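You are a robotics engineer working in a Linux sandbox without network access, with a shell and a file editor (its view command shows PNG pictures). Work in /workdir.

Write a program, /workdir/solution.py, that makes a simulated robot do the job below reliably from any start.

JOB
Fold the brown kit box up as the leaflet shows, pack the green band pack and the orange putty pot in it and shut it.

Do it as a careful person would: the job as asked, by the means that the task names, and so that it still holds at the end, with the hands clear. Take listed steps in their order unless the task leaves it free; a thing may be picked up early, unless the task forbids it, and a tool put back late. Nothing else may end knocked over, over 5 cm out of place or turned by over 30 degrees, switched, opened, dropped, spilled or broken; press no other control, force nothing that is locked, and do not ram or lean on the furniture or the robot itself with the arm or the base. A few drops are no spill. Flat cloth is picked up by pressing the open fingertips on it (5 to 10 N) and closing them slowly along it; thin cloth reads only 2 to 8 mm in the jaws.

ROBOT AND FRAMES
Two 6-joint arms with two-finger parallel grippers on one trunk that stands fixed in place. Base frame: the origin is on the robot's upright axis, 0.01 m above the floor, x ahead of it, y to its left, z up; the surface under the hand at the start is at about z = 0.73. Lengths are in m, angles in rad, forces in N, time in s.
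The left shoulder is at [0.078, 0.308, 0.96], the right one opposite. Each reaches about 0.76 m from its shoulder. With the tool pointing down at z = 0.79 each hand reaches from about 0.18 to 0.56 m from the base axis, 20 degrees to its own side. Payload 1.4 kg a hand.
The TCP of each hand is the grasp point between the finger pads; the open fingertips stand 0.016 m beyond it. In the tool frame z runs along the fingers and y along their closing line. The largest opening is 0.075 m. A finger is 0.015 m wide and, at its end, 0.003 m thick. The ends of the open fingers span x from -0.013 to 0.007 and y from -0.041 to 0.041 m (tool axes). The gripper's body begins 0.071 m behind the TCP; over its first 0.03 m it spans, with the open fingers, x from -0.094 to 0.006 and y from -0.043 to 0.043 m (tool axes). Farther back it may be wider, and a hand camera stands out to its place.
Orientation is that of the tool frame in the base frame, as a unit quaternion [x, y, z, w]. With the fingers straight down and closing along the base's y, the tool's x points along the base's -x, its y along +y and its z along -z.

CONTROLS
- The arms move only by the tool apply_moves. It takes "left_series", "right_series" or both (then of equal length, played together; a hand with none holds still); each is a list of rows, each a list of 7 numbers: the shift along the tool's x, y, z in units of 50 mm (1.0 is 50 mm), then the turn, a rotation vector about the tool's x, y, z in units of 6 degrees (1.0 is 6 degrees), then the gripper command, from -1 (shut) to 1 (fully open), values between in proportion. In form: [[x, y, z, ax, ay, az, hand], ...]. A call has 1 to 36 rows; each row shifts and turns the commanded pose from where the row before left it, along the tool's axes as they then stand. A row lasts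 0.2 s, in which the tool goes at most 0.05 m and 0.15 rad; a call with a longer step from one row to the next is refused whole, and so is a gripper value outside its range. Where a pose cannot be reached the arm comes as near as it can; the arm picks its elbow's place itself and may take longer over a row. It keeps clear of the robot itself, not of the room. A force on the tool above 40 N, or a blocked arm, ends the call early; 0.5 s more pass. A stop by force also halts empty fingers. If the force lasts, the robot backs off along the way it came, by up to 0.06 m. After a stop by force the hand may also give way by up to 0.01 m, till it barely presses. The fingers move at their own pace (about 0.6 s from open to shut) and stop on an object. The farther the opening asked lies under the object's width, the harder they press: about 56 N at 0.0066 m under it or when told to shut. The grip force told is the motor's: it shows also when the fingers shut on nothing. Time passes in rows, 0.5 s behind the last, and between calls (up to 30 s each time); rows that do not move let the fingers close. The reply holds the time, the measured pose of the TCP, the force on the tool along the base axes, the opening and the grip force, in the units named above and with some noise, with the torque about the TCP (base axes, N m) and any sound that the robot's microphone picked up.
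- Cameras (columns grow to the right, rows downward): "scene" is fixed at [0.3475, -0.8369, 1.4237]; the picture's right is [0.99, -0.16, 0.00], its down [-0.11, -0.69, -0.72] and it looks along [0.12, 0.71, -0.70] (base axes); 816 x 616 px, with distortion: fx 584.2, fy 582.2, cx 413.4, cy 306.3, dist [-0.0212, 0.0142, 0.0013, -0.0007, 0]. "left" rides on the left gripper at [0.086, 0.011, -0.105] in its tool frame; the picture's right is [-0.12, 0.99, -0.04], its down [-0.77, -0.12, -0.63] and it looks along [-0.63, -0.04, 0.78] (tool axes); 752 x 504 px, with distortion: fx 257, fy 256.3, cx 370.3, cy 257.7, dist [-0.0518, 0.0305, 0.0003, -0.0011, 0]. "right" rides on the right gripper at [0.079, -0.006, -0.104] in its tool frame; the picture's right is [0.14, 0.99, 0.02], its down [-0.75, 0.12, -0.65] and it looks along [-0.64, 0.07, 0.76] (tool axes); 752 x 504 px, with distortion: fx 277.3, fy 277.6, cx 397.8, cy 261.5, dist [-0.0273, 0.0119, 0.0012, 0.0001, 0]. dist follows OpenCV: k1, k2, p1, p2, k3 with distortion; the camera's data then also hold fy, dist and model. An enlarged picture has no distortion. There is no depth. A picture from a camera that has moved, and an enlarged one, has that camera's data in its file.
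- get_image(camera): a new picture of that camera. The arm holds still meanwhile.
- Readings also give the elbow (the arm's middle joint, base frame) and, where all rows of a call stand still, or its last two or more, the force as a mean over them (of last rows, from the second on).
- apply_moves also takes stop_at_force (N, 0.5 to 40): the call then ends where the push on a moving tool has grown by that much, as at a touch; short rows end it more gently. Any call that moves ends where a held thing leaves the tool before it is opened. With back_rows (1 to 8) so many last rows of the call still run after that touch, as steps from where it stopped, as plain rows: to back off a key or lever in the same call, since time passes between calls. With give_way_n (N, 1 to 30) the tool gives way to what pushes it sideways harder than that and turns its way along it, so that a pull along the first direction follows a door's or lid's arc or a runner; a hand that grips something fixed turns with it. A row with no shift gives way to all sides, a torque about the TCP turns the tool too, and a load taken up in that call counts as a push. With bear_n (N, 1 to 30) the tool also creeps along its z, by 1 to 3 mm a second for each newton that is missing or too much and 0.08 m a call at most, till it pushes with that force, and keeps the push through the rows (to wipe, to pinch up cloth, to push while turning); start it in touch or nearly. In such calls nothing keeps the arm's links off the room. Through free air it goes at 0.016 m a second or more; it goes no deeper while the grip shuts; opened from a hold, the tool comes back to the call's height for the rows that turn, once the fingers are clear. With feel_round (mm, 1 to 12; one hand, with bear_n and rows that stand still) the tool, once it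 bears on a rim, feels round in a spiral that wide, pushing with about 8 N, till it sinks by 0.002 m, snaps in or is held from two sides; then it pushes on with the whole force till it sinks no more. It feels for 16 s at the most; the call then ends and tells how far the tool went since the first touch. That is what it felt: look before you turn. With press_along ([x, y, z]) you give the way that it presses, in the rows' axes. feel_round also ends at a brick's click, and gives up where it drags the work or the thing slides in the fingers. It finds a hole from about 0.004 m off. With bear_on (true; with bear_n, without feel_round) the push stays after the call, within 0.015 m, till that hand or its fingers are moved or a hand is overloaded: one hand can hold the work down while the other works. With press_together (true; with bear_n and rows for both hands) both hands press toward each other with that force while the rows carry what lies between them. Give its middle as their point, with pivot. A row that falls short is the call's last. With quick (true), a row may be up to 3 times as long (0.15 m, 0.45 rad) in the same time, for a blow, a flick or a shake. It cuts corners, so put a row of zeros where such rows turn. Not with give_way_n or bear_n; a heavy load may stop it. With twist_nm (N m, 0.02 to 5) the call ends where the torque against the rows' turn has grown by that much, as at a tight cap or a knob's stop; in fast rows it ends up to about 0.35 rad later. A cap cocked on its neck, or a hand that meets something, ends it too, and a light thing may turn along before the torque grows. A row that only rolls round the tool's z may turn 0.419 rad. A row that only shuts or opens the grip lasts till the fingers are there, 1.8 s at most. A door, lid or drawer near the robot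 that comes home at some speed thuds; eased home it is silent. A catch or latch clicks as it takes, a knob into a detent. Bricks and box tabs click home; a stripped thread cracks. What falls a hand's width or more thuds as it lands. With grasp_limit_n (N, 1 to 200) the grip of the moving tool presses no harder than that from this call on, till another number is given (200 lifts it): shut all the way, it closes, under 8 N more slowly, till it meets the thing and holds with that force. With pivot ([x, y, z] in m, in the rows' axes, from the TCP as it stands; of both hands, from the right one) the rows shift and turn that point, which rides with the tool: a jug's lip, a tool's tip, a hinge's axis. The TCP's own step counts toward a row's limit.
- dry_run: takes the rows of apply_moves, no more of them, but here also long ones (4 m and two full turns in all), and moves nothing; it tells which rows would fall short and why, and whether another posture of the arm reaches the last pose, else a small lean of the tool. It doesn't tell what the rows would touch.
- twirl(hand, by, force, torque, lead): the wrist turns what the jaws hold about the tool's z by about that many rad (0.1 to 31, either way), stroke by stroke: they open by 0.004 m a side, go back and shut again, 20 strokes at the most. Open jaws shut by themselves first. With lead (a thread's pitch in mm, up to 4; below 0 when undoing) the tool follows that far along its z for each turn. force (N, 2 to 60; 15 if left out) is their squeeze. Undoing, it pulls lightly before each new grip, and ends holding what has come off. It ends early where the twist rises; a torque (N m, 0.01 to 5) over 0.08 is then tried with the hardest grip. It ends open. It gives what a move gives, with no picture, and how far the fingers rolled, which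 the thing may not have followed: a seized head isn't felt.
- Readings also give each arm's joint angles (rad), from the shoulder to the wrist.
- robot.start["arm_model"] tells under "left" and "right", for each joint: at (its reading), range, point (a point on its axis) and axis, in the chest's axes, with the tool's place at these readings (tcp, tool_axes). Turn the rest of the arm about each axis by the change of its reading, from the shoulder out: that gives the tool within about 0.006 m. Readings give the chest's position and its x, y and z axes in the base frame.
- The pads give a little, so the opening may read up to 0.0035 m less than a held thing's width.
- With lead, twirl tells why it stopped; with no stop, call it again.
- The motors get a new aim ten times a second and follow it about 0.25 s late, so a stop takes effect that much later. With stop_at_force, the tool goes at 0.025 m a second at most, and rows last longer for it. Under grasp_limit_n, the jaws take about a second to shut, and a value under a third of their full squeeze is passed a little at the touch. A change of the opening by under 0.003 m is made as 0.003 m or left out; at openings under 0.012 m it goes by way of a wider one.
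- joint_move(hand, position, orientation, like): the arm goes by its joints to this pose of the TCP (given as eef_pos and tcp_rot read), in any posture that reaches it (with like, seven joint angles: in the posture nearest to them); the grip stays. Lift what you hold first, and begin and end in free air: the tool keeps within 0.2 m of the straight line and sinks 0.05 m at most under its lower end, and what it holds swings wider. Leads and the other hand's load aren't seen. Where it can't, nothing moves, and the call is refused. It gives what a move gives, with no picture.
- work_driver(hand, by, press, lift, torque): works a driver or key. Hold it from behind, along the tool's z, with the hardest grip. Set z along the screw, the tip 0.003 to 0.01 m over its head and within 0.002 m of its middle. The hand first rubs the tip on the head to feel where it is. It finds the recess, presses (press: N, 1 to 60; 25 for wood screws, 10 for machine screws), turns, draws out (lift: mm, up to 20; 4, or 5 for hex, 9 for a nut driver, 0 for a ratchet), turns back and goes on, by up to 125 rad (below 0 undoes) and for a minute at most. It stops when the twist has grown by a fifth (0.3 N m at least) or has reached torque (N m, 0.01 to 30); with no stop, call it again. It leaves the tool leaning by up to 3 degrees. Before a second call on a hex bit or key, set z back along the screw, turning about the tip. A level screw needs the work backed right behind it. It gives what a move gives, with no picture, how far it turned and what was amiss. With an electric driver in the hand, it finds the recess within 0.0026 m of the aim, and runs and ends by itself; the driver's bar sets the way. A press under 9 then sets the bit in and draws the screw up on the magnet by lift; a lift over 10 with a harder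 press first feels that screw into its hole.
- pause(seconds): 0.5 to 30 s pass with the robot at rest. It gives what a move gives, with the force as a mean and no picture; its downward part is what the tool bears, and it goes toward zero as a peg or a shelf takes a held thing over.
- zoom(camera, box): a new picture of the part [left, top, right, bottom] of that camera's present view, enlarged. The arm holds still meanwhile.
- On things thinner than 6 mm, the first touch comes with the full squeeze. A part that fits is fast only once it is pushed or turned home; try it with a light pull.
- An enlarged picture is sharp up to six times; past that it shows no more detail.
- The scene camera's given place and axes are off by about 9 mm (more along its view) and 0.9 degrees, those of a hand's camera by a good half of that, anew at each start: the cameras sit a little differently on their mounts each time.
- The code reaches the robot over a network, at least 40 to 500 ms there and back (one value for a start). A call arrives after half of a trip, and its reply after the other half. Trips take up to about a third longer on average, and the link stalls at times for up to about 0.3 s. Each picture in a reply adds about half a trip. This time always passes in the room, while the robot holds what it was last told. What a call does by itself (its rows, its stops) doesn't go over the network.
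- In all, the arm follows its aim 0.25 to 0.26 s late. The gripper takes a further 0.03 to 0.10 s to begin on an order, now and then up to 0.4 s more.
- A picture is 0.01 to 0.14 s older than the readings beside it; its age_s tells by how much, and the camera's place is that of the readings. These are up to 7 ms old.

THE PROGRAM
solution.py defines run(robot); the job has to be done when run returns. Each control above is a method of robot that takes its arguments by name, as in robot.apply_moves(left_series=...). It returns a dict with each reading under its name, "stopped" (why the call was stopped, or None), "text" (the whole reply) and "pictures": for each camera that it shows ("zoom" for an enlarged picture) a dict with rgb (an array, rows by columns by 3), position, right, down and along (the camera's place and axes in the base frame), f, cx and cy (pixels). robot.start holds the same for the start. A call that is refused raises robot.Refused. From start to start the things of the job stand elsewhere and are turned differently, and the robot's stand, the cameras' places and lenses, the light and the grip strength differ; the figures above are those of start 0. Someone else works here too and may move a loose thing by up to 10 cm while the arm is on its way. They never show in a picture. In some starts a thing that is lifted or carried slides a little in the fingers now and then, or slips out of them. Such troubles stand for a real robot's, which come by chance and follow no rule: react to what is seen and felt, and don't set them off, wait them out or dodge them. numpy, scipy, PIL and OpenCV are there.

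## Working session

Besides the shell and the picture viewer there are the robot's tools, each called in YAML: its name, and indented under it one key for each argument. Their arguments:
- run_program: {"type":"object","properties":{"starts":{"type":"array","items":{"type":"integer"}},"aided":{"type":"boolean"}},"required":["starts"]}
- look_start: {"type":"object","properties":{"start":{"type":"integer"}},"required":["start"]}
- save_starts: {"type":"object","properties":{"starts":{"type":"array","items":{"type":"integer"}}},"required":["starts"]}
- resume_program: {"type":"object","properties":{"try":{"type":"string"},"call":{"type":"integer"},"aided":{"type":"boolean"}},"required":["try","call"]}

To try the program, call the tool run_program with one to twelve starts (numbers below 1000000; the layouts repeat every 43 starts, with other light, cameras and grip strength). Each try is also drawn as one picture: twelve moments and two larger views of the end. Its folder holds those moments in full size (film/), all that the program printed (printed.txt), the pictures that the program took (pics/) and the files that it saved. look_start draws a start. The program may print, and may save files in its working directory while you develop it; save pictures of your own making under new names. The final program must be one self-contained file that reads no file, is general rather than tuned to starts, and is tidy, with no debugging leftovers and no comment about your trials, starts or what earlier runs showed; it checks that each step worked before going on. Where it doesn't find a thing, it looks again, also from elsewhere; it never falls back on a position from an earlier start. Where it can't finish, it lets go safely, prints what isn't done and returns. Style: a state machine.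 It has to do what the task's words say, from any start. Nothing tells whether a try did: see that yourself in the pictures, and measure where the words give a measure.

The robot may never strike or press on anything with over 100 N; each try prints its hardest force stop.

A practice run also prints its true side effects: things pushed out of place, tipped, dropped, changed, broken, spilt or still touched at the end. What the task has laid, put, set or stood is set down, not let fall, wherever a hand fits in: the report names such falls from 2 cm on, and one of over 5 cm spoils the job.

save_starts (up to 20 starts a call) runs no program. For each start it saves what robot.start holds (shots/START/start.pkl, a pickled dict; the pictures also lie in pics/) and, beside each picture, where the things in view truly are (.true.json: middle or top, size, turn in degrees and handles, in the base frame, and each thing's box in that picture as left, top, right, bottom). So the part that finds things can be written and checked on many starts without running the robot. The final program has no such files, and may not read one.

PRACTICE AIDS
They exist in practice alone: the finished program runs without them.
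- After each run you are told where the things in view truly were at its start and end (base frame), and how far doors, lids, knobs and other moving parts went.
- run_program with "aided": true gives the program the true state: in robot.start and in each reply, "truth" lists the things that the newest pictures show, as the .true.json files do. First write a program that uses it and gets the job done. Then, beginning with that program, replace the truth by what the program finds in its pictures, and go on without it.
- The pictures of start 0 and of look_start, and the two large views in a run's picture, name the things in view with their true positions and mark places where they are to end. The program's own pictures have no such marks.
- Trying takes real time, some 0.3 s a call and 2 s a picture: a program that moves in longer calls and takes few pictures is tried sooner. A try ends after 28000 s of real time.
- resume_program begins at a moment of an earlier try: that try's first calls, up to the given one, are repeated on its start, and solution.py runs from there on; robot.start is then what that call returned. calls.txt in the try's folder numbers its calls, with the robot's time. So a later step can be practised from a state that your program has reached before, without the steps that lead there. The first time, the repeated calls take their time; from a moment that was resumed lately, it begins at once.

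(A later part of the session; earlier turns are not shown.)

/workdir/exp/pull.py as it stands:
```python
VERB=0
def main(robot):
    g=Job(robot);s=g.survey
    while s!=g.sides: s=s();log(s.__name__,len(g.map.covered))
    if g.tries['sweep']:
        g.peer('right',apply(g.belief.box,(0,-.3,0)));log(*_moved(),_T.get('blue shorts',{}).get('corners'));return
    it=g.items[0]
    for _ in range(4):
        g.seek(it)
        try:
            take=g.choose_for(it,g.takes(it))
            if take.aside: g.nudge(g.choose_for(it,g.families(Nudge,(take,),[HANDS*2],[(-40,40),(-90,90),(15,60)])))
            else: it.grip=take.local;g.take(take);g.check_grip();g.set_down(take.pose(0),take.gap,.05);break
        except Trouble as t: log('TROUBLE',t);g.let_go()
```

```bash
cd /workdir && cat src/k_job*
```

```text
# ----------------------------------------------------------------------------
# The job, as a state machine
# ----------------------------------------------------------------------------

SIDES = ("near", "far")
EARS = ("far back ear", "near back ear", "far front ear", "near front ear")
HINGE = [(0,), (180,)]
RAISING = [(0, 0, 0), (5, 20, 15), (10, 42, 20), (30, 43, 20), (65, 44, 20), (90, 50, 22)]
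LIFTED = 9

# Where the box should stand for a step (x, distance from the instruments, yaw), a spot beside
# the card that must be free for a fingertip, and how to vary the stand; lengths in mm.
NEARBY = np.array([(0, 0, 0), (0, 0, -10), (0, 0, 10), (25, 0, 0), (-25, 0, 0), (0, 35, 0), (0, -35, 0),
                   (-25, 0, -18), (25, 0, 18)])
AFAR = np.array([(0, 0, 0), (0, 100, 0), (-25, -60, 0), (0, 170, 0), (0, 100, 25), (0, 170, -25), (0, 230, 0)])
Place = collections.namedtuple("Place", "x distance yaw spot variations", defaults=[(0, 0), NEARBY])
WALL_PLACE = Place(395, 250, 5, (0, 200))
LID_PLACE = Place(385, 175, 3, (0, -315))
PACK_PLACE = Place(385, 175, 3, variations=AFAR)
SHUT_PLACE = Place(385, 175, 3)

# The angle at which a crease should rest, below which it is folded again, and below which it
# is of no use; the furthest that it can be folded; where the box is held; and where it stands.
Crease = collections.namedtuple("Crease", "rest good least furthest hold place")
CREASES = {
    "near": Crease(83, 72, 62, 141, ON_FLOOR, Place(405, 250, 8, (-153, 0))),
    "far": Crease(83, 72, 62, 141, ON_FLOOR, Place(385, 250, 5, (153, -30))),
    "far back ear": Crease(92, 87, 78, 160, ANYWHERE, WALL_PLACE),
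    "near back ear": Crease(92, 87, 78, 160, ANYWHERE, WALL_PLACE),
    "far front ear": Crease(78, 68, 58, 155, ANYWHERE, WALL_PLACE),
    "near front ear": Crease(78, 68, 58, 155, ANYWHERE, WALL_PLACE),
    "far wing": Crease(97, 91, 84, 172, ON_LID, Place(370, 115, 0, (142, -230))),
    "near wing": Crease(97, 91, 84, 172, ON_LID, Place(395, 115, 6, (-142, -230))),
    "flap": Crease(66, 56, 45, 150, ON_LID, Place(390, 115, 4, (0, -343))),
}


class Defeat(Exception):
    """The job cannot be finished."""


class Job(Packer):
    """Each state makes one step, or finds its part done, and gives the next state."""

    def __init__(self, robot):
        super().__init__(robot)
        self.tries = collections.Counter()

    def run(self):
        state, upset = self.survey, False
        try:
            while state:
                try:
                    if upset:
                        self.recover()
                    upset = False
                    state = state()
                    checkpoint(self, state)
                except (Trouble, self.robot.Refused) as trouble:
                    log('TROUBLE', trouble)
                    upset = True
                    self.count(state.__name__, 8, trouble)
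        except Defeat as defeat:
            print("Not done: %s, and all that follows it (%s)." % (state.__doc__.lower().rstrip("."), defeat))
        self.withdraw()

    def count(self, what, most, complaint):
        """Counts a try at something, and gives the number of earlier ones."""
        self.tries[what] += 1
        if self.tries[what] > most:
            raise Defeat(complaint)
        return self.tries[what] - 1

    def let_go(self):
        """Frees and lifts the working hand and then the holding one; a carried item is kept."""
        holding, self.hold = self.hold and self.hold.hand, None
        for hand in sorted(HANDS, key=lambda name: name == holding):
            gap = SHUT if self.carrying(hand) else min(self.gap(hand) + 0.015, OPEN)
            rise = self.table + 0.11 - apply(self.pose(hand), TIP)[2]
            if rise > 0:
                with contextlib.suppress(Trouble):
                    self.move(hand, [self.pose(hand), gap, gap, shifted(self.pose(hand), rise * Z)], 0.015)
        if not any(map(self.carrying, HANDS)):
            self.taken = None

    def withdraw(self):
        self.let_go()
        with contextlib.suppress(Trouble, self.robot.Refused):
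            if self.taken:
                self.carry(self.taken.pose(0.05))
                self.set_down(self.taken.pose(0), self.taken.gap, 0.05)
            for hand in HANDS:
                self.park(hand)

    def recover(self):
        """After a step has gone wrong: gets clear and sees anew where the box is and how it is folded."""
        self.let_go()
        self.rehearsed = []
        if self.map and not self.taken:
            for hand in HANDS:
                with contextlib.suppress(Trouble):
                    self.park(hand)
            self.belief.loosen_box(8 * MM, 3)
            self.inspect(self.expected)

    def inspect(self, folds):
        """Looks at the box with each hand's camera in turn."""
        frames = panel_frames(self.belief.angles)
        target = np.mean([0 * Z] + [apply(frames[name], PANELS[name].hinge) for name in folds], 0) * [1, 1, 0]
        self.lift_off()
        turn = CHANCE.uniform(-25, 25)
        views = [self.peer(hand, apply(self.belief.box, target), turn) for hand in HANDS]
        self.take_in(views, folds, True)
        for item in self.loose:
            self.sight(item, views)

    def crowding(self, stand, spot):
        """By how much, at this stand, the card lacks free table, and a spot beside it."""
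        belief = self.belief
        rim = np.vstack([a + (np.roll(a, 1, 0) - a) * share for a in outlines(belief.angles) for share in (0, 0.33, 0.67)])
        rim, pose = rim[rim[:, 2] < 0.025], belief.box_at(stand)
        spot = apply(pose, [(*spot, 0)] * np.array(MM))
        return np.maximum([6 * MM - self.map.clearance(apply(pose, rim)).min(),
                           -self.map.clearance(apply(blend(belief.box, pose, 0.5), rim)).min() / 2,
                           0.1 - self.map.support(pose[:3, 3]),
                           18 * MM - self.map.clearance(spot).min(), 14 * MM - self.map.support(spot).min()], 0)

    def stands(self, place):
        """Free stands for the box near a place; first the present one, if it is nearly as good."""
        def misfit(stand, wish):
            distance = self.map.before_fence(stand * (1, 1, 0))
            return np.r_[((stand[0] / MM, distance / MM, stand[2]) - wish) / (20, 20, 7),
                         self.crowding(stand, place.spot) / (5 * MM)]

        for number, wish in enumerate(place[:3] + place.variations):
            ideal = np.array([wish[0] * MM, self.map.before_fence(wish[0] * MM * X) - wish[1] * MM, wish[2]])
            best = min((least_squares(misfit, ideal + offset, x_scale=(0.02, 0.02, 7), diff_step=0.01, args=(wish,))
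                        for offset in block((-0.02, 0.02), (-0.02, 0.02), (-8, 8))), key=lambda result: result.cost)
            if number == 0 and (misfit(self.belief.stand, wish) ** 2).sum() / 2 < best.cost + 1.5:
                yield self.belief.stand
            yield best.x

    def perform(self, place, step):
        """Makes a step, after sliding the box to where the hands have room for it."""
        belief, rehearsals = self.belief, []
        walls = [side for side in SIDES if belief.angles[side] > 60]
        for stand in self.stands(place) if walls else [belief.stand]:
            rehearsals.append(Rehearsal(self, stand, step))
            log('stand', (stand * [1000, 1000, 1]).round(), round(rehearsals[-1].room * 1000, 1), round(self.crowding(stand, place.spot).max() * 1000))
            if rehearsals[-1].room > (4 * rehearsals[-1].elsewhere - 0.7 * len(rehearsals)) * MM:
                break
        best = max(rehearsals, key=lambda rehearsal: rehearsal.room - 2.5 * MM * rehearsal.elsewhere)
        if best.room < TIGHT:
            raise NoRoom("the hands have no room for the next step")
        if best.elsewhere:
            self.shift(walls, best.stand)
        self.rehearsed = best.plans if (np.abs(belief.stand - best.stand) < (8 * MM, 8 * MM, 2.5)).all() else []
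        return step(self)

    def wanting(self, names):
        """Those of these creases that have to be folded further."""
        return [name for name in names if self.belief.angles[name]
                < (CREASES[name].good if self.tries["fold", name] < 2 else CREASES[name].least)]

    def next_stroke(self, name):
        """Lifts a flat panel off the table, or folds it so far that it springs back to its rest."""
        crease = CREASES[name]
        peak = min(ELASTIC + crease.rest / self.keep, crease.furthest)
        if name in EARS:
            return lambda hands: hands.tuck(name, crease.hold, peak)
        if self.belief.angles[name] > LIFTED:
            return lambda hands: hands.push((name,), HINGE, crease.hold, peak, 7.5 if name in SIDES else 6)
        force = (9 if name in SIDES else 8) + self.tries["lift", name]
        return lambda hands: hands.prise((name,), HINGE, crease.hold, force)

    def crease(self, name):
        """Makes the next stroke on a crease, and learns how much of a fold the card keeps."""
        crease, belief = CREASES[name], self.belief
        reached = self.perform(crease.place, self.next_stroke(name))
        if reached is None:
            self.count(("lift", name), 5, "the %s panel does not lift" % name)
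            return
        self.count(("fold", name), 5, "the %s panel does not stay folded" % name)
        if belief.doubt(name) > 4:
            self.inspect({name: crease.rest})
        if belief.angles[name] > 0.6 * crease.rest and reached > 90:
            self.keep = np.clip(belief.angles[name] / (reached - ELASTIC), 0.4, 0.8)

    def survey(self):
        """Finding the box."""
        belief = self.belief
        if locate_box(belief, [self.overview(), *map(self.picture, HANDS)], np.arange(0, 360, 4)) < 0.6:
            for hand in HANDS:
                self.travel(hand, forward(hand, PARKED[hand] * CHANCE.uniform(0.3, 1, 6)), OPEN)
            raise Trouble("no flat box is to be seen")
        sides = apply(belief.box, np.vstack(outlines({})))[:, 1]
        self.obstacles = {"left": block((0, 1), (sides.max(), 1), (0, self.table + 0.125)),
                          "right": block((0.2, 1), (-1, sides.min()), (0, self.table + 0.07))}
        views = self.calibrate("right") + self.calibrate("left")
        self.park("left")
        views.append(self.overview())
        fit_box(belief, views[-1:])
        self.map = TableMap(belief, views)
        self.obstacles = dict(self.map.pieces)
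        for item in self.items:
            self.sight(item, views)
        return self.uncover

    def uncover(self):
        """Freeing the blank."""
        if len(self.map.covered) < (8, 35, np.inf)[self.tries["sweep"]]:
            return self.sides
        self.tries["sweep"] += 1
        self.sweep(self.map.covered)
        for hand in HANDS:
            self.park(hand)
        return self.survey

    def sides(self):
        """Folding the sides up."""
        def ease(side):
            room = Rehearsal(self, self.belief.stand, self.next_stroke(side)).room
            return min(room, ENOUGH) - self.crowding(self.belief.stand, CREASES[side].place.spot).sum() / 2

        order = sorted(SIDES, key=self.belief.angles.get, reverse=True)
        if self.belief.angles[order[0]] <= LIFTED:
            order.sort(key=ease, reverse=True)
        return self.fold_all(order, self.sides, self.ears)

    def fold_all(self, names, this, following):
        wanting = self.wanting(names)
        if wanting:
            self.crease(wanting[0])
        return this if wanting else following

    def ears(self):
        """Turning the ears in."""
        return self.fold_all(EARS, self.ears, self.front)

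    def front(self):
        """Rolling the front wall over till its tabs click."""
        if self.locked:
            return self.wings
        behind = (-65, 65), (-65, 0)
        if apply(panel_frame("inner", self.belief.angles), PANELS["inner"].spot(PANELS["inner"].length))[2] < 9 * MM:
            force = 8 + self.count(("lift", FRONT), 6, "the front wall does not lift") / 2
            self.perform(WALL_PLACE, lambda hands: hands.prise(FRONT, RAISING, behind, force, 70))
        elif self.belief.angles["rim"] + self.belief.angles["inner"] > 72:
            self.count(("unroll", FRONT), 5, "the front wall does not open again")
            self.perform(WALL_PLACE, lambda hands: hands.unroll(behind))
        elif self.belief.angles["front"] < 25:
            self.count(("fold", FRONT), 4, "the front wall does not stay up")
            self.perform(WALL_PLACE, lambda hands: hands.push(FRONT, RAISING, behind, 140, 6))
        else:
            self.count(("roll", FRONT), 4, "the tabs do not click")
            self.perform(WALL_PLACE, lambda hands: hands.roll(((-65, 65), (-200, 0))))
        return self.front

    def wings(self):
        """Creasing the lid's wings and flap."""
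        return self.fold_all(["far wing", "near wing", "flap"], self.wings, self.back)

    def back(self):
        """Raising the back wall and the lid."""
        if self.belief.angles["back"] > 22:
            return self.pack
        if self.belief.angles["lid"] + self.belief.angles["back"] < 10:
            earlier = self.count(("lift", LID), 5, "the lid does not lift")
            spots = (-45, 45), (20, 50)
            self.perform(LID_PLACE, lambda hands: hands.prise(LID, HINGE, spots, 7 + earlier / 2, 40 + 2 * earlier))
        else:
            self.count(("fold", LID), 4, "the back wall does not stay up")
            self.perform(LID_PLACE, Hands.raise_back)
        return self.back

    def pack(self):
        """Packing the band pack and the putty pot."""
        if self.taken:
            self.put()
        for item in self.loose:
            self.seek(item)
        if not self.loose:
            return self.shut
        self.count("take", 12, "the %s cannot be taken" % self.loose[0].name)
        steps = [functools.partial(Packer.fetch, item=item) for item in self.loose]
        if steps[1:]:
            steps.sort(key=lambda step: Rehearsal(self, self.belief.stand, step).strain)
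        self.perform(PACK_PLACE, steps[0])
        return self.pack

    def shut(self):
        """Shutting the lid."""
        if self.belief.angles["back"] + self.belief.angles["lid"] > 175:
            return None
        self.count("shut", 4, "the lid does not stay shut")
        self.perform(SHUT_PLACE, Hands.shut_lid)
        return self.shut


def run(robot):
    Job(robot).run()
```

```bash
cd /workdir && ./mk exp/pull.py && cat src/g_strokes
```

```text
cat: src/g_strokes: No such file or directory
```

```bash
cd /workdir && cat src/g_strokes.py
```

```text
# ----------------------------------------------------------------------------
# Strokes: where a hand is, in the box's frame, at each angle of the panel that it folds
# ----------------------------------------------------------------------------

PLAY = 4 * MM
FINGER = 3 * MM
AJAR = 0.04
FRONT = ("front", "rim", "inner")
FRONT_EARS = ("near front ear", "far front ear")
ROLLED = {"front": 89, "rim": 57, "inner": 122, "near": 88, "far": 88, "near front ear": 90, "far front ear": 90}
COVER = ("back", "lid", "flap")
LID = ("lid",)


class Plan:
    """A way to use a hand: the panels that its fingers may touch, and distances of its own to be kept."""

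    touching, spare = (), ()


class Hold(Plan):
    """Shut fingers that press flat card onto the table."""

    height, gap, rise = HALF_CARD, SHUT, 0.03

    def __init__(self, hand, force, folds, x, y, yaw, lean_x, lean_y):
        self.folds = folds
        rot = spin((-lean_y, lean_x, 0), 1) @ attitude(yaw)
        self.hand, self.force, self.spot, self.tip = hand, force, np.array([x, y, 0]), lowest_tip(rot)
        self.local = tip_pose(self.spot + self.height * Z, rot, self.tip)
        self.cost = (5 + (lean_x ** 2 + lean_y ** 2) / 160) * MM

    def __repr__(self):
        return f"Hold {self.hand} {(self.spot[:2]*1000).round()} lean {np.degrees(-self.local[:2,2]).round()} x {self.local[:2,0]}"

    def hover(self, box):
        return shifted(box @ self.local, self.rise * Z), self.gap

    def stands(self, box):
        yield box @ self.local, self.gap, (), pressing(self.hand, box @ self.local, -self.force * Z, self.tip)
        yield *self.hover(box), ()
        if self.folds:
            yield box @ self.local, SHUT, self.folds


class Sweep(Hold):
    """Parted fingers, just above the card and leaning away from a cloth, gather it up and draw it off the flap."""

    gap, rise, touching = 0.055, 0.05, ("cloth",)

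    def __init__(self, start, length, *attitude):
        super().__init__("right", 0, (), *start, *attitude)
        self.length = length

    def stands(self, box):
        return [*super().stands(box), (box @ shifted(self.local, -self.length * Y), self.gap, ())]


class Peer(Plan):
    """An open hand that shows its camera a target from above."""

    def __init__(self, hand, target, turn, sway, height, back, lean, higher):
        way = unit((target - SHOULDER[hand]) * [1, 1, 0])
        bearing = bearing_of(way)
        rot = spin(way, sway) @ attitude(bearing + turn, bearing + 180, lean)
        self.hand, self.pose = hand, tip_pose(target - way * back + (height + higher) * Z, rot)
        self.cost = (abs(back) + higher) / 10 + abs(lean) * 0.1 * MM

    def __repr__(self):
        return "Peer"

    def stands(self, box):
        return [(self.pose, OPEN, ())]


class Stroke(Plan):
    """The jaws stand across the hinge of a base panel; the outer finger is the one beyond it."""

    radius = 38 * MM
    pushes = 0.0
    berth, lift = 8 * MM, 0.04

    def __init__(self, stages, base, hand, flip, pitch, along):
        self.stages, self.base, self.hand, self.flip, self.along = stages, PANELS[base], hand, flip, along
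        across = flip * self.base.outward
        self.upright = spin(self.base.outward, pitch) @ np.array([np.cross(Z, across), across, -Z]).T
        self.cost = pitch ** 2 / 130 * MM + abs(along) * 0.03
        self.text = f"{type(self).__name__} {hand} {base} at{along*1000:.0f} f{flip:.0f} p{pitch:.0f}"

    def __repr__(self):
        return self.text + f" g{(getattr(self,'gap',0) or 0)*1000:.0f}"

    def attitude(self, lean):
        return spin(self.base.axis, lean) @ self.upright

    def outer_tip(self, gap):
        return lowest_tip(self.upright, self.flip * gap / 2)

    def inner_tip(self, gap):
        return self.outer_tip(-gap)

    def command(self, box, angle, force):
        """The pose and opening under which the working finger pushes with this force."""
        point, rot, gap, way = self.station(angle)
        pose = box @ tip_pose(point + way * [1, 1, 0] * PLAY * min(force, 1), rot, self.tip(gap))
        return pressing(self.hand, pose, box[:3, :3] @ way * force, self.tip(gap)), gap

    def clear(self, box, angle, back, up=0.0):
        """The pose and opening with the working finger drawn back from the card."""
        point, rot, gap, way = self.station(angle)
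        return box @ tip_pose(point - unit(way * [1, 1, 0]) * back + up * Z, rot, self.tip(gap)), gap

    def stands(self, box):
        for angle, force in self.stages:
            yield *self.clear(box, angle, 0), self.angles(angle), self.command(box, angle, force)[0]
        for stand in (self.hover(box, 0), self.hover(box)):
            yield *stand, self.angles(self.stages[0][0])

    def hover(self, box, up=0.035):
        return self.clear(box, self.stages[0][0], self.berth, up)

    def progress(self, box, pose, gap, near):
        tip, angles = apply(inverse(box) @ pose, self.tip(gap)), near + np.arange(-40, 41)
        misses = [np.linalg.norm(point + way * [1, 1, 0] * PLAY - tip)
                  for point, _, _, way in map(self.station, angles)]
        return angles[np.argmin(misses)], min(misses)


class Push(Stroke):
    """The outer finger carries the edge of the last of some hinged panels up and over."""

    def __init__(self, stages, hinges, keys, depth, hand, flip, pitch, along, gap, lean=-7):
        super().__init__(stages, hinges[-1], hand, flip, pitch, along)
        self.lean, self.gap, self.hinges, self.depth = lean, gap, hinges, depth
        self.pushes = stages[0][1]
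        self.keys, self.tip = np.array(keys, float), self.outer_tip
        self.touching = hinges + tuple(name for name in PANELS if name.endswith(" ear") and PANELS[name].parent in hinges)
        if hinges == LID:
            self.touching, self.berth, self.lift = COVER, 25 * MM, 0.1

    def angles(self, angle):
        return {name: np.interp(angle, self.keys.sum(1), key) for name, key in zip(self.hinges, self.keys.T)}

    def station(self, angle):
        pose, rot = panel_frame(self.hinges[-1], self.angles(angle)), self.attitude(self.lean)
        edge = apply(pose, self.base.spot(self.base.length, self.along, -HALF_CARD))
        depth = np.interp(angle, (60, 90), (min(self.depth, 14 * MM), 14 * MM))
        point = edge - depth * spin(self.base.axis, max(angle, 90 + self.lean)) @ self.base.outward
        return point, rot, self.gap, spin(self.base.axis, max(angle, 90 - angle / 3)) @ Z


class Prise(Push):
    """The outer fingertip presses against the cut edge of flat card and lifts it by friction."""

    def station(self, angle):
        return *super().station(angle)[:3], spin(self.base.axis, 90 + max(angle - 16, -angle / 4)) @ Z


class Poke(Stroke):
    """The tips of shut fingers follow the outside of back wall, lid and flap; the keys' numbers stand for angles.

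    A key is a panel, the tips' distances in mm from its hinge and off its outer face, the three
    angles, the hand's lean to the front and its force.
    """

    touching = COVER

    def __init__(self, keys, gap, hand, flip, pitch, along, sway):
        super().__init__([(number, key[-1]) for number, key in enumerate(keys)], "lid", hand, flip, pitch, along)
        self.keys, self.gap, self.sway = keys, gap, sway
        self.cost += abs(along) * 0.3 + sway ** 2 * 10 * MM
        self.text += f' s{sway:.1f}'

    def tip(self, gap):
        return TIP - self.flip * gap / 2 * Y

    def between(self, number, column):
        first = min(int(number), len(self.keys) - 2)
        a, b = (np.array(column(key), float) for key in self.keys[first:first + 2])
        return a + (b - a) * (number - first)

    def angles(self, number):
        return dict(zip(COVER, self.between(number, lambda key: key[3])))

    def station(self, number):
        def spot(key):
            pose = panel_frame(key[0], self.angles(number))
            point = apply(pose, PANELS[key[0]].spot(key[1] * MM, 0, -key[2] * MM - HALF_CARD - FINGER))
            return point + self.along * X, pose[:3, 2]

        point, way = self.between(number, spot)
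        lean = self.between(number, lambda key: key[4])
        return point, self.attitude(lean) @ spin(Y, self.sway * (abs(lean) - 30)), self.gap, way

    def hover(self, box, up=0.035):
        return self.clear(box, 0, 0, up)

    def leg(self, first, last):
        """The stages from one key to another."""
        return [(number, self.between(number, lambda key: key[5])) for number in np.arange(first, last + 0.1, 0.25)]


class Tuck(Stroke):
    """The straight edge of the outer finger takes an ear round; it starts low, to spare the side."""

    radius = 42 * MM

    def __init__(self, stages, ear, side_angle, hand, pitch, lean, turn, gap):
        self.name, self.ear, self.side = ear, PANELS[ear], PANELS[ear].parent
        flip = PANELS[self.side].axis @ self.ear.outward
        super().__init__(stages, self.side, hand, flip, flip * pitch, 0.0)
        self.touching, self.tip, self.side_angle = (ear, self.side), self.outer_tip, side_angle
        self.lean, self.gap, self.turned = lean, gap, spin(Z, -flip * turn) @ self.upright
        self.cost += abs(turn) * 0.2 * MM + (lean + 9) * MM + 0.3 * (gap - AJAR)
        self.text += f" t{turn:.0f} l{lean:.0f}"

    def angles(self, angle):
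        rest = self.side_angle
        return {self.side: np.interp(angle, (0, 15, 60, 100), (rest, 86, 84, rest)), self.name: angle}

    def station(self, angle):
        pose = panel_frame(self.name, self.angles(angle))
        way, outward = pose[:3, 2], pose[:3, :3] @ self.ear.outward
        rot = spin(self.base.axis, np.interp(angle, (110, 155), (self.lean, 6))) @ self.turned
        height = np.interp(angle, (20, 60, 125, 155), (20 * MM, 28 * MM, 18 * MM, 14 * MM))
        length = (0.048 - height) / -rot[2, 2]
        edge = np.array([(0.007, self.flip * back * (FINGER + 0.2 * up), TIP[2] - up)
                         for up in (length, 0) for back in (0, 1)])
        edge = (edge - self.tip(0)) @ rot.T
        spot = apply(pose, self.ear.spot(self.radius, 0, -HALF_CARD) + 20 * MM * self.base.outward)
        point = np.linalg.solve([way, outward, Z], [way @ spot - (edge @ way).max(),
                                                    outward @ (spot - edge[0]), height])
        return point, rot, self.gap, way

    def hover(self, box, up=0.06):
        overhang = min(up, 0.035) / np.tan(np.radians(self.side_angle))
        return self.clear(box, self.stages[0][0], 11 * MM + overhang, up)


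class Roll(Push):
    """The inner finger takes the inner wall over and down while the outer one backs the front wall."""

    def __init__(self, stages, keys, hand, flip, pitch, along, lean):
        super().__init__(stages, FRONT, keys, None, hand, flip, pitch, along, None, lean)
        self.tip, self.touching = self.inner_tip, FRONT + FRONT_EARS

    def station(self, angle):
        pose = panel_frame("inner", self.angles(angle))
        lean = self.lean * np.interp(angle, (90, 150, 180, 235, 268), (0.5, 1, 1, 0.45, 0))
        across = spin(self.base.axis, lean) @ Y
        point = apply(pose, self.base.spot(np.interp(angle, (215, 250), (39 * MM, 30 * MM)), self.along, -HALF_CARD))
        point = point + across * np.interp(angle - lean, (150, 200), (FINGER, 0))
        wall = PANELS["front"].hinge[1] + HALF_CARD + np.interp(angle, (90, 150, 200, 250), (50 * MM, 25 * MM, 14 * MM, 3 * MM))
        wall = max(wall, apply(pose, self.base.hinge)[1] + 6 * MM)
        way = spin(self.base.axis, np.clip(min(self.angles(angle)["front"] + 100, 180), angle - 30, 1.5 * angle - 45)) @ Z
        return point, self.attitude(lean), np.clip((wall - point[1]) / across[1], 13 * MM, OPEN), way


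class Unroll(Stroke):
    """Shut fingers push a half-rolled wall open by its edge and press it flat; the keys' numbers stand for angles."""

    touching, gap = FRONT + FRONT_EARS, SHUT

    def __init__(self, now, hand, flip, pitch, along):
        super().__init__(list(enumerate((1, 2, 3, 3, 7))), "inner", hand, flip, pitch, along)
        self.keys, self.tip = np.array([now, (now[0] / 2, *now[1:]), (0, *now[1:]), (0, 10, 40), (0, 0, 0)]), self.outer_tip

    def angles(self, number):
        return {name: np.interp(number, range(5), key) for name, key in zip(FRONT, self.keys.T)}

    def station(self, number):
        edge = apply(panel_frame("inner", self.angles(number)), self.base.spot(self.base.length, self.along, HALF_CARD))
        way = spin(X, np.interp(number, (2, 3, 4), (0, -25, -90))) @ Y
        return edge - 14 * MM * np.cross(X, way) - 2 * FINGER * way[1] * Y, self.upright, SHUT, way


class Clasp(Stroke):
    """The jaws pinch the rolled wall together."""

    def __init__(self, hand, flip, pitch, along):
        super().__init__((), "inner", hand, flip, pitch, along)
        self.touching, self.pitch = FRONT + FRONT_EARS, pitch

    def pose(self, box, up=0.0):
        return box @ tip_pose((self.along, 78 * MM, 32 * MM + up), self.attitude(-1))

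    def stands(self, box):
        return [(self.pose(box, up), 0.02, ROLLED) for up in (0, 0.04)]


class Chock(Hold):
    """Shut fingers stand on the floor against the foot of the inner wall."""

    def __init__(self, hand, force, x, *attitude):
        super().__init__(hand, force, (), x, 0.06, *attitude)
        fingers = apply(self.local, hand_parts(SHUT)[:2])
        self.slack = 73.5 * MM - fingers[:, :4, 1].max()
        self.cost = self.cost / 3 + 3 * max(fingers[..., 1].max() - fingers[:, :4, 1].max(), 0)

    def stands(self, box):
        return [(shifted(pose, -5 * MM * box[:3, 1]), gap, ROLLED, *commands) for pose, gap, _, *commands in super().stands(box)]


class Press(Hold):
    """The flat ends of shut fingers press on the ridge of the rolled wall."""

    height = 57.5 * MM

    def __init__(self, hand, force, x, *attitude):
        super().__init__(hand, force, (), x, 0.075, *attitude)
        rot = self.local[:3, :3]
        self.touching, self.tip, self.local = FRONT + FRONT_EARS, TIP, tip_pose(self.spot + self.height * Z, rot)
        breadth = np.abs(rot[1, :2]) @ (11 * MM, 2 * FINGER)
        self.cost = self.cost / 2 + 4 * (12.6 * MM - breadth) + 0.1 * max(abs(rot[1, 2]) - 0.3, 0)


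class Grip(Stroke):
    """The jaws hold a wall upright by its faces."""

    def __init__(self, wall, hand, flip, pitch, along):
        super().__init__((), wall, hand, flip, pitch, along)
        self.touching = (wall,)

    def pose(self, box, out=0.0, up=0.0):
        return box @ tip_pose(self.base.spot(out, self.along, 26 * MM + up), self.upright)

    def hover(self, box, up=0.045):
        return self.pose(box, 6 * MM, up), AJAR

    def stands(self, box):
        return [(*self.hover(box, up), ()) for up in (0, 0.045)]


class Clamp(Stroke):
    """The jaws hold the box by the top of its finished front wall, leaning away from the lid."""

    touching = FRONT + FRONT_EARS
    force, tip, gap, rise = 3, TIP, 0.032, 0.04

    def __init__(self, folds, hand, flip, pitch, along, lean):
        super().__init__((), "front", hand, flip, pitch, along)
        self.folds, self.spot = folds, np.array([along, 78 * MM, 42 * MM])
        self.local = tip_pose(self.spot, self.attitude(-lean))
        self.cost += lean * 0.3 * MM
        self.text += f" l{lean:.0f}"

    def hover(self, box):
        return shifted(box @ self.local, self.rise * Z), self.gap

    def stands(self, box):
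        return [(box @ self.local, self.gap, self.folds), (*self.hover(box), ())]
```

run_program:
  starts: [0,1,7]
  aided: true

```text
start 0: the program ran to its end; ended at 159 s after 72 calls; force stops 0; side effects: none; picture: runs/080_start0/film.png
truly, at the start (base frame, m): brown kit box middle [0.387, -0.178, 0.732], turned -168.0 degrees; green band pack middle [0.556, 0.026, 0.749], turned 94.0 degrees; brown kit box inside top [0.388, -0.18, 0.733], turned -168.0 degrees; orange putty pot middle [0.591, -0.101, 0.752], turned 96.0 degrees; blue lead middle [0.452, 0.393, 0.743]; brown kit box right side middle [0.272, -0.202, 0.732], turned to -0.0 degrees (shut 90.0, open 0.0); red lead middle [0.452, 0.361, 0.743]; brown kit box back wall middle [0.409, -0.284, 0.732], turned to 0.0 degrees (shut 90.0, open 0.0); brown kit box right back ear middle [0.294, -0.307, 0.732], turned to -0.0 degrees (shut 90.0, open 0.0); black lead middle [0.453, 0.33, 0.743]; brown kit box front wall middle [0.366, -0.072, 0.732], turned to 0.1 degrees (shut 90.0, open 0.0); brown kit box right front ear middle [0.25, -0.097, 0.732], turned to 0.1 degrees (shut 90.0, open 0.0); blue plug middle [0.223, 0.39, 0.747], turned 90.0 degrees; red plug middle [0.224, 0.359, 0.747], turned -88.0 degrees; yellow lead middle [0.453, 0.299, 0.743]; brown kit box wall top middle [0.36, -0.043, 0.732], turned to 0.0 degrees (shut 90.0, open 0.0)
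truly, at the end (base frame, m): brown kit box middle [0.387, -0.178, 0.732], turned -169.0 degrees; green band pack middle [0.556, 0.026, 0.749], turned 94.0 degrees; brown kit box inside top [0.387, -0.18, 0.733], turned -169.0 degrees; orange putty pot middle [0.591, -0.101, 0.752], turned 96.0 degrees; brown kit box lid flap middle [0.449, -0.482, 0.732], turned to -0.3 degrees (shut 90.0, open 0.0); brown kit box lid middle [0.429, -0.385, 0.732], turned to 0.1 degrees (shut 90.0, open 0.0); brown kit box right lid wing middle [0.325, -0.41, 0.732], turned to 0.0 degrees (shut 90.0, open 0.0); brown kit box left lid wing middle [0.535, -0.367, 0.732], turned to 0.0 degrees (shut 90.0, open 0.0); blue shorts middle [0.379, -0.642, 0.762], its own corners (two of the hem, then the upper outer ends) [[0.327, -0.623, 0.731], [0.33, -0.753, 0.731], [0.437, -0.77, 0.735], [0.471, -0.624, 0.733]], the middle of its top edge [0.393, -0.723, 0.732], 19% lying open; brown kit box back wall middle [0.409, -0.284, 0.732], turned to -0.0 degrees (shut 90.0, open 0.0); brown kit box right back ear middle [0.293, -0.307, 0.732], turned to 0.0 degrees (shut 90.0, open 0.0); brown kit box left back ear middle [0.524, -0.26, 0.732], turned to 0.0 degrees (shut 90.0, open 0.0); blue lead middle [0.452, 0.393, 0.743]; brown kit box right side middle [0.271, -0.202, 0.732], turned to 0.0 degrees (shut 90.0, open 0.0); brown kit box left side middle [0.503, -0.155, 0.732], turned to 0.0 degrees (shut 90.0, open 0.0); suction unit middle [0.324, 0.179, 0.789], turned -179.0 degrees
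truly, parts that move: brown kit box right side turns from 90 (shut) to 0 (open) degrees: -0 at the start, -0 to -0 on the way, 0 at the end; brown kit box back wall turns from 90 (shut) to 0 (open) degrees: 0 at the start, 0 to 0.2 on the way, -0 at the end; brown kit box right back ear turns from 90 (shut) to 0 (open) degrees: -0 at the start, -0 to -0 on the way, 0 at the end; brown kit box front wall turns from 90 (shut) to 0 (open) degrees: 0.1 at the start, 0 to 0.1 on the way, 0 at the end; brown kit box right front ear turns from 90 (shut) to 0 (open) degrees: 0.1 at the start, 0.1 to 0.1 on the way, 0.1 at the end; brown kit box wall top turns from 90 (shut) to 0 (open) degrees: 0 at the start, 0 to 0 on the way, 0 at the end; brown kit box left side turns from 90 (shut) to 0 (open) degrees: -0 at the start, -0 to -0 on the way, 0 at the end; brown kit box inner wall turns from 90 (shut) to 0 (open) degrees: 0 at the start, 0 to 0 on the way, 0 at the end

start 1: the program ran to its end; ended at 303 s after 123 calls; force stops 0; side effects: loan shorts was pushed out of place; picture: runs/080_start1/film.png
truly, at the start (base frame, m): brown kit box middle [0.369, -0.184, 0.747], turned 178.0 degrees; green band pack middle [0.562, 0.032, 0.764], turned 136.0 degrees; brown kit box inside top [0.369, -0.186, 0.749], turned 178.0 degrees; orange putty pot middle [0.577, -0.098, 0.767], turned 116.0 degrees; blue plug middle [0.243, 0.411, 0.762], turned 87.0 degrees; red plug middle [0.241, 0.38, 0.762], turned -91.0 degrees; black plug middle [0.24, 0.349, 0.762], turned 87.0 degrees; yellow plug middle [0.239, 0.318, 0.762], turned 87.0 degrees; brown kit box back wall middle [0.365, -0.292, 0.747], turned to 0.1 degrees (shut 90.0, open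 0.0); brown kit box right side middle [0.251, -0.179, 0.747], turned to 0.0 degrees (shut 90.0, open 0.0); brown kit box right back ear middle [0.247, -0.287, 0.747], turned to 0.0 degrees (shut 90.0, open 0.0); green plug middle [0.238, 0.288, 0.762], turned 87.0 degrees; brown kit box front wall middle [0.373, -0.076, 0.747], turned to -0.0 degrees (shut 90.0, open 0.0); blue lead middle [0.471, 0.402, 0.758]; suction unit middle [0.333, 0.195, 0.804], turned 178.0 degrees; red lead middle [0.47, 0.371, 0.758]
truly, at the end (base frame, m): brown kit box middle [0.376, -0.222, 0.747], turned 177.0 degrees; green band pack middle [0.562, 0.032, 0.764], turned 136.0 degrees; brown kit box inside top [0.376, -0.223, 0.749], turned 177.0 degrees; orange putty pot middle [0.577, -0.098, 0.767], turned 116.0 degrees; brown kit box lid flap middle [0.359, -0.531, 0.752], turned to 0.5 degrees (shut 90.0, open 0.0); brown kit box lid middle [0.365, -0.433, 0.749], turned to 1.0 degrees (shut 90.0, open 0.0); blue shorts middle [0.346, -0.662, 0.778], its own corners (two of the hem, then the upper outer ends) [[0.293, -0.64, 0.747], [0.294, -0.77, 0.747], [0.401, -0.791, 0.75], [0.44, -0.645, 0.748]], the middle of its top edge [0.359, -0.742, 0.747], 19% lying open; brown kit box right lid wing middle [0.257, -0.43, 0.749], turned to -0.0 degrees (shut 90.0, open 0.0); brown kit box left lid wing middle [0.472, -0.442, 0.749], turned to -0.0 degrees (shut 90.0, open 0.0); brown kit box back wall middle [0.37, -0.33, 0.747], turned to 0.4 degrees (shut 90.0, open 0.0); brown kit box right back ear middle [0.252, -0.323, 0.747], turned to 0.1 degrees (shut 90.0, open 0.0); blue plug middle [0.243, 0.411, 0.762], turned 87.0 degrees; brown kit box left back ear middle [0.488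, -0.335, 0.747], turned to 0.9 degrees (shut 90.0, open 0.0); red plug middle [0.241, 0.38, 0.762], turned -91.0 degrees; black plug middle [0.24, 0.349, 0.762], turned 87.0 degrees; yellow plug middle [0.239, 0.318, 0.762], turned 87.0 degrees
truly, parts that move: brown kit box back wall turns from 90 (shut) to 0 (open) degrees: 0.1 at the start, 0 to 0.6 on the way, 0.4 at the end; brown kit box right side turns from 90 (shut) to 0 (open) degrees: 0 at the start, 0 to 0.1 on the way, 0.1 at the end; brown kit box right back ear turns from 90 (shut) to 0 (open) degrees: 0 at the start, 0 to 0.1 on the way, 0.1 at the end; brown kit box front wall turns from 90 (shut) to 0 (open) degrees: -0 at the start, -0 to 0.8 on the way, 0.6 at the end; brown kit box left side turns from 90 (shut) to 0 (open) degrees: 0 at the start, 0 to 0 on the way, 0 at the end; brown kit box right front ear turns from 90 (shut) to 0 (open) degrees: -0 at the start, -0 to 1.3 on the way, 1.2 at the end; brown kit box lid turns from 90 (shut) to 0 (open) degrees: 0.5 at the start, -0.4 to 1 on the way, 1 at the end; brown kit box left back ear turns from 90 (shut) to 0 (open) degrees: 0 at the start, 0 to 0.9 on the way, 0.9 at the end

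start 7: the program ran to its end; ended at 314 s after 122 calls; force stops 0; side effects: none; picture: runs/080_start7/film.png
truly, at the start (base frame, m): brown kit box middle [0.295, -0.149, 0.733], turned 176.0 degrees; green band pack middle [0.514, 0.027, 0.751], turned 102.0 degrees; brown kit box inside top [0.295, -0.15, 0.735], turned 176.0 degrees; orange putty pot middle [0.531, -0.071, 0.754], turned 116.0 degrees; red plug middle [0.212, 0.418, 0.749], turned -95.0 degrees; black plug middle [0.208, 0.387, 0.749], turned 83.0 degrees; blue plug middle [0.215, 0.449, 0.749], turned 83.0 degrees; brown kit box back wall middle [0.288, -0.257, 0.733], turned to 0.0 degrees (shut 90.0, open 0.0); yellow plug middle [0.205, 0.357, 0.749], turned 83.0 degrees; brown kit box lid middle [0.281, -0.359, 0.734], turned to 0.5 degrees (shut 90.0, open 0.0); suction unit middle [0.29, 0.227, 0.79], turned 174.0 degrees; green plug middle [0.202, 0.326, 0.749], turned 83.0 degrees; brown kit box left back ear middle [0.405, -0.264, 0.733], turned to -0.0 degrees (shut 90.0, open 0.0); brown kit box left lid wing middle [0.388, -0.37, 0.734], turned to -0.0 degrees (shut 90.0, open 0.0); red lead middle [0.439, 0.393, 0.745]; black lead middle [0.436, 0.362, 0.745]
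truly, at the end (base frame, m): brown kit box middle [0.296, -0.196, 0.733], turned 178.0 degrees; green band pack middle [0.514, 0.027, 0.751], turned 102.0 degrees; brown kit box inside top [0.296, -0.197, 0.735], turned 178.0 degrees; orange putty pot middle [0.531, -0.071, 0.754], turned 116.0 degrees; brown kit box lid flap middle [0.286, -0.505, 0.736], turned to -0.3 degrees (shut 90.0, open 0.0); brown kit box lid middle [0.289, -0.407, 0.736], turned to -1.8 degrees (shut 90.0, open 0.0); blue shorts middle [0.241, -0.623, 0.764], its own corners (two of the hem, then the upper outer ends) [[0.188, -0.6, 0.733], [0.182, -0.727, 0.733], [0.287, -0.756, 0.737], [0.335, -0.612, 0.735]], the middle of its top edge [0.249, -0.704, 0.733], 19% lying open; brown kit box right lid wing middle [0.182, -0.406, 0.736], turned to -0.0 degrees (shut 90.0, open 0.0); brown kit box left lid wing middle [0.396, -0.414, 0.736], turned to -0.0 degrees (shut 90.0, open 0.0); brown kit box back wall middle [0.293, -0.304, 0.734], turned to 1.9 degrees (shut 90.0, open 0.0); brown kit box right back ear middle [0.175, -0.299, 0.734], turned to 0.4 degrees (shut 90.0, open 0.0); brown kit box left back ear middle [0.411, -0.307, 0.734], turned to 0.1 degrees (shut 90.0, open 0.0); suction unit middle [0.29, 0.227, 0.79], turned 174.0 degrees; electrotherapy board middle [0.429, 0.302, 0.737], turned 174.0 degrees; brown kit box right side middle [0.178, -0.192, 0.734], turned to 0.2 degrees (shut 90.0, open 0.0); brown kit box left side middle [0.414, -0.2, 0.733], turned to 0.1 degrees (shut 90.0, open 0.0)
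truly, parts that move: brown kit box back wall turns from 90 (shut) to 0 (open) degrees: 0 at the start, 0 to 1.9 on the way, 1.9 at the end; brown kit box lid turns from 90 (shut) to 0 (open) degrees: 0.5 at the start, -2.8 to 0.5 on the way, -1.8 at the end; brown kit box left back ear turns from 90 (shut) to 0 (open) degrees: -0 at the start, -0 to 0.1 on the way, 0.1 at the end; brown kit box left lid wing turns from 90 (shut) to 0 (open) degrees: -0 at the start, -0 to -0 on the way, -0 at the end; brown kit box right lid wing turns from 90 (shut) to 0 (open) degrees: -0 at the start, -0 to -0 on the way, -0 at the end; brown kit box lid flap turns from 90 (shut) to 0 (open) degrees: 0.1 at the start, -1.5 to 2.6 on the way, -0.3 at the end; brown kit box left side turns from 90 (shut) to 0 (open) degrees: -0 at the start, -0 to 0.1 on the way, 0.1 at the end; brown kit box right side turns from 90 (shut) to 0 (open) degrees: 0 at the start, 0 to 0.2 on the way, 0.2 at the end
```

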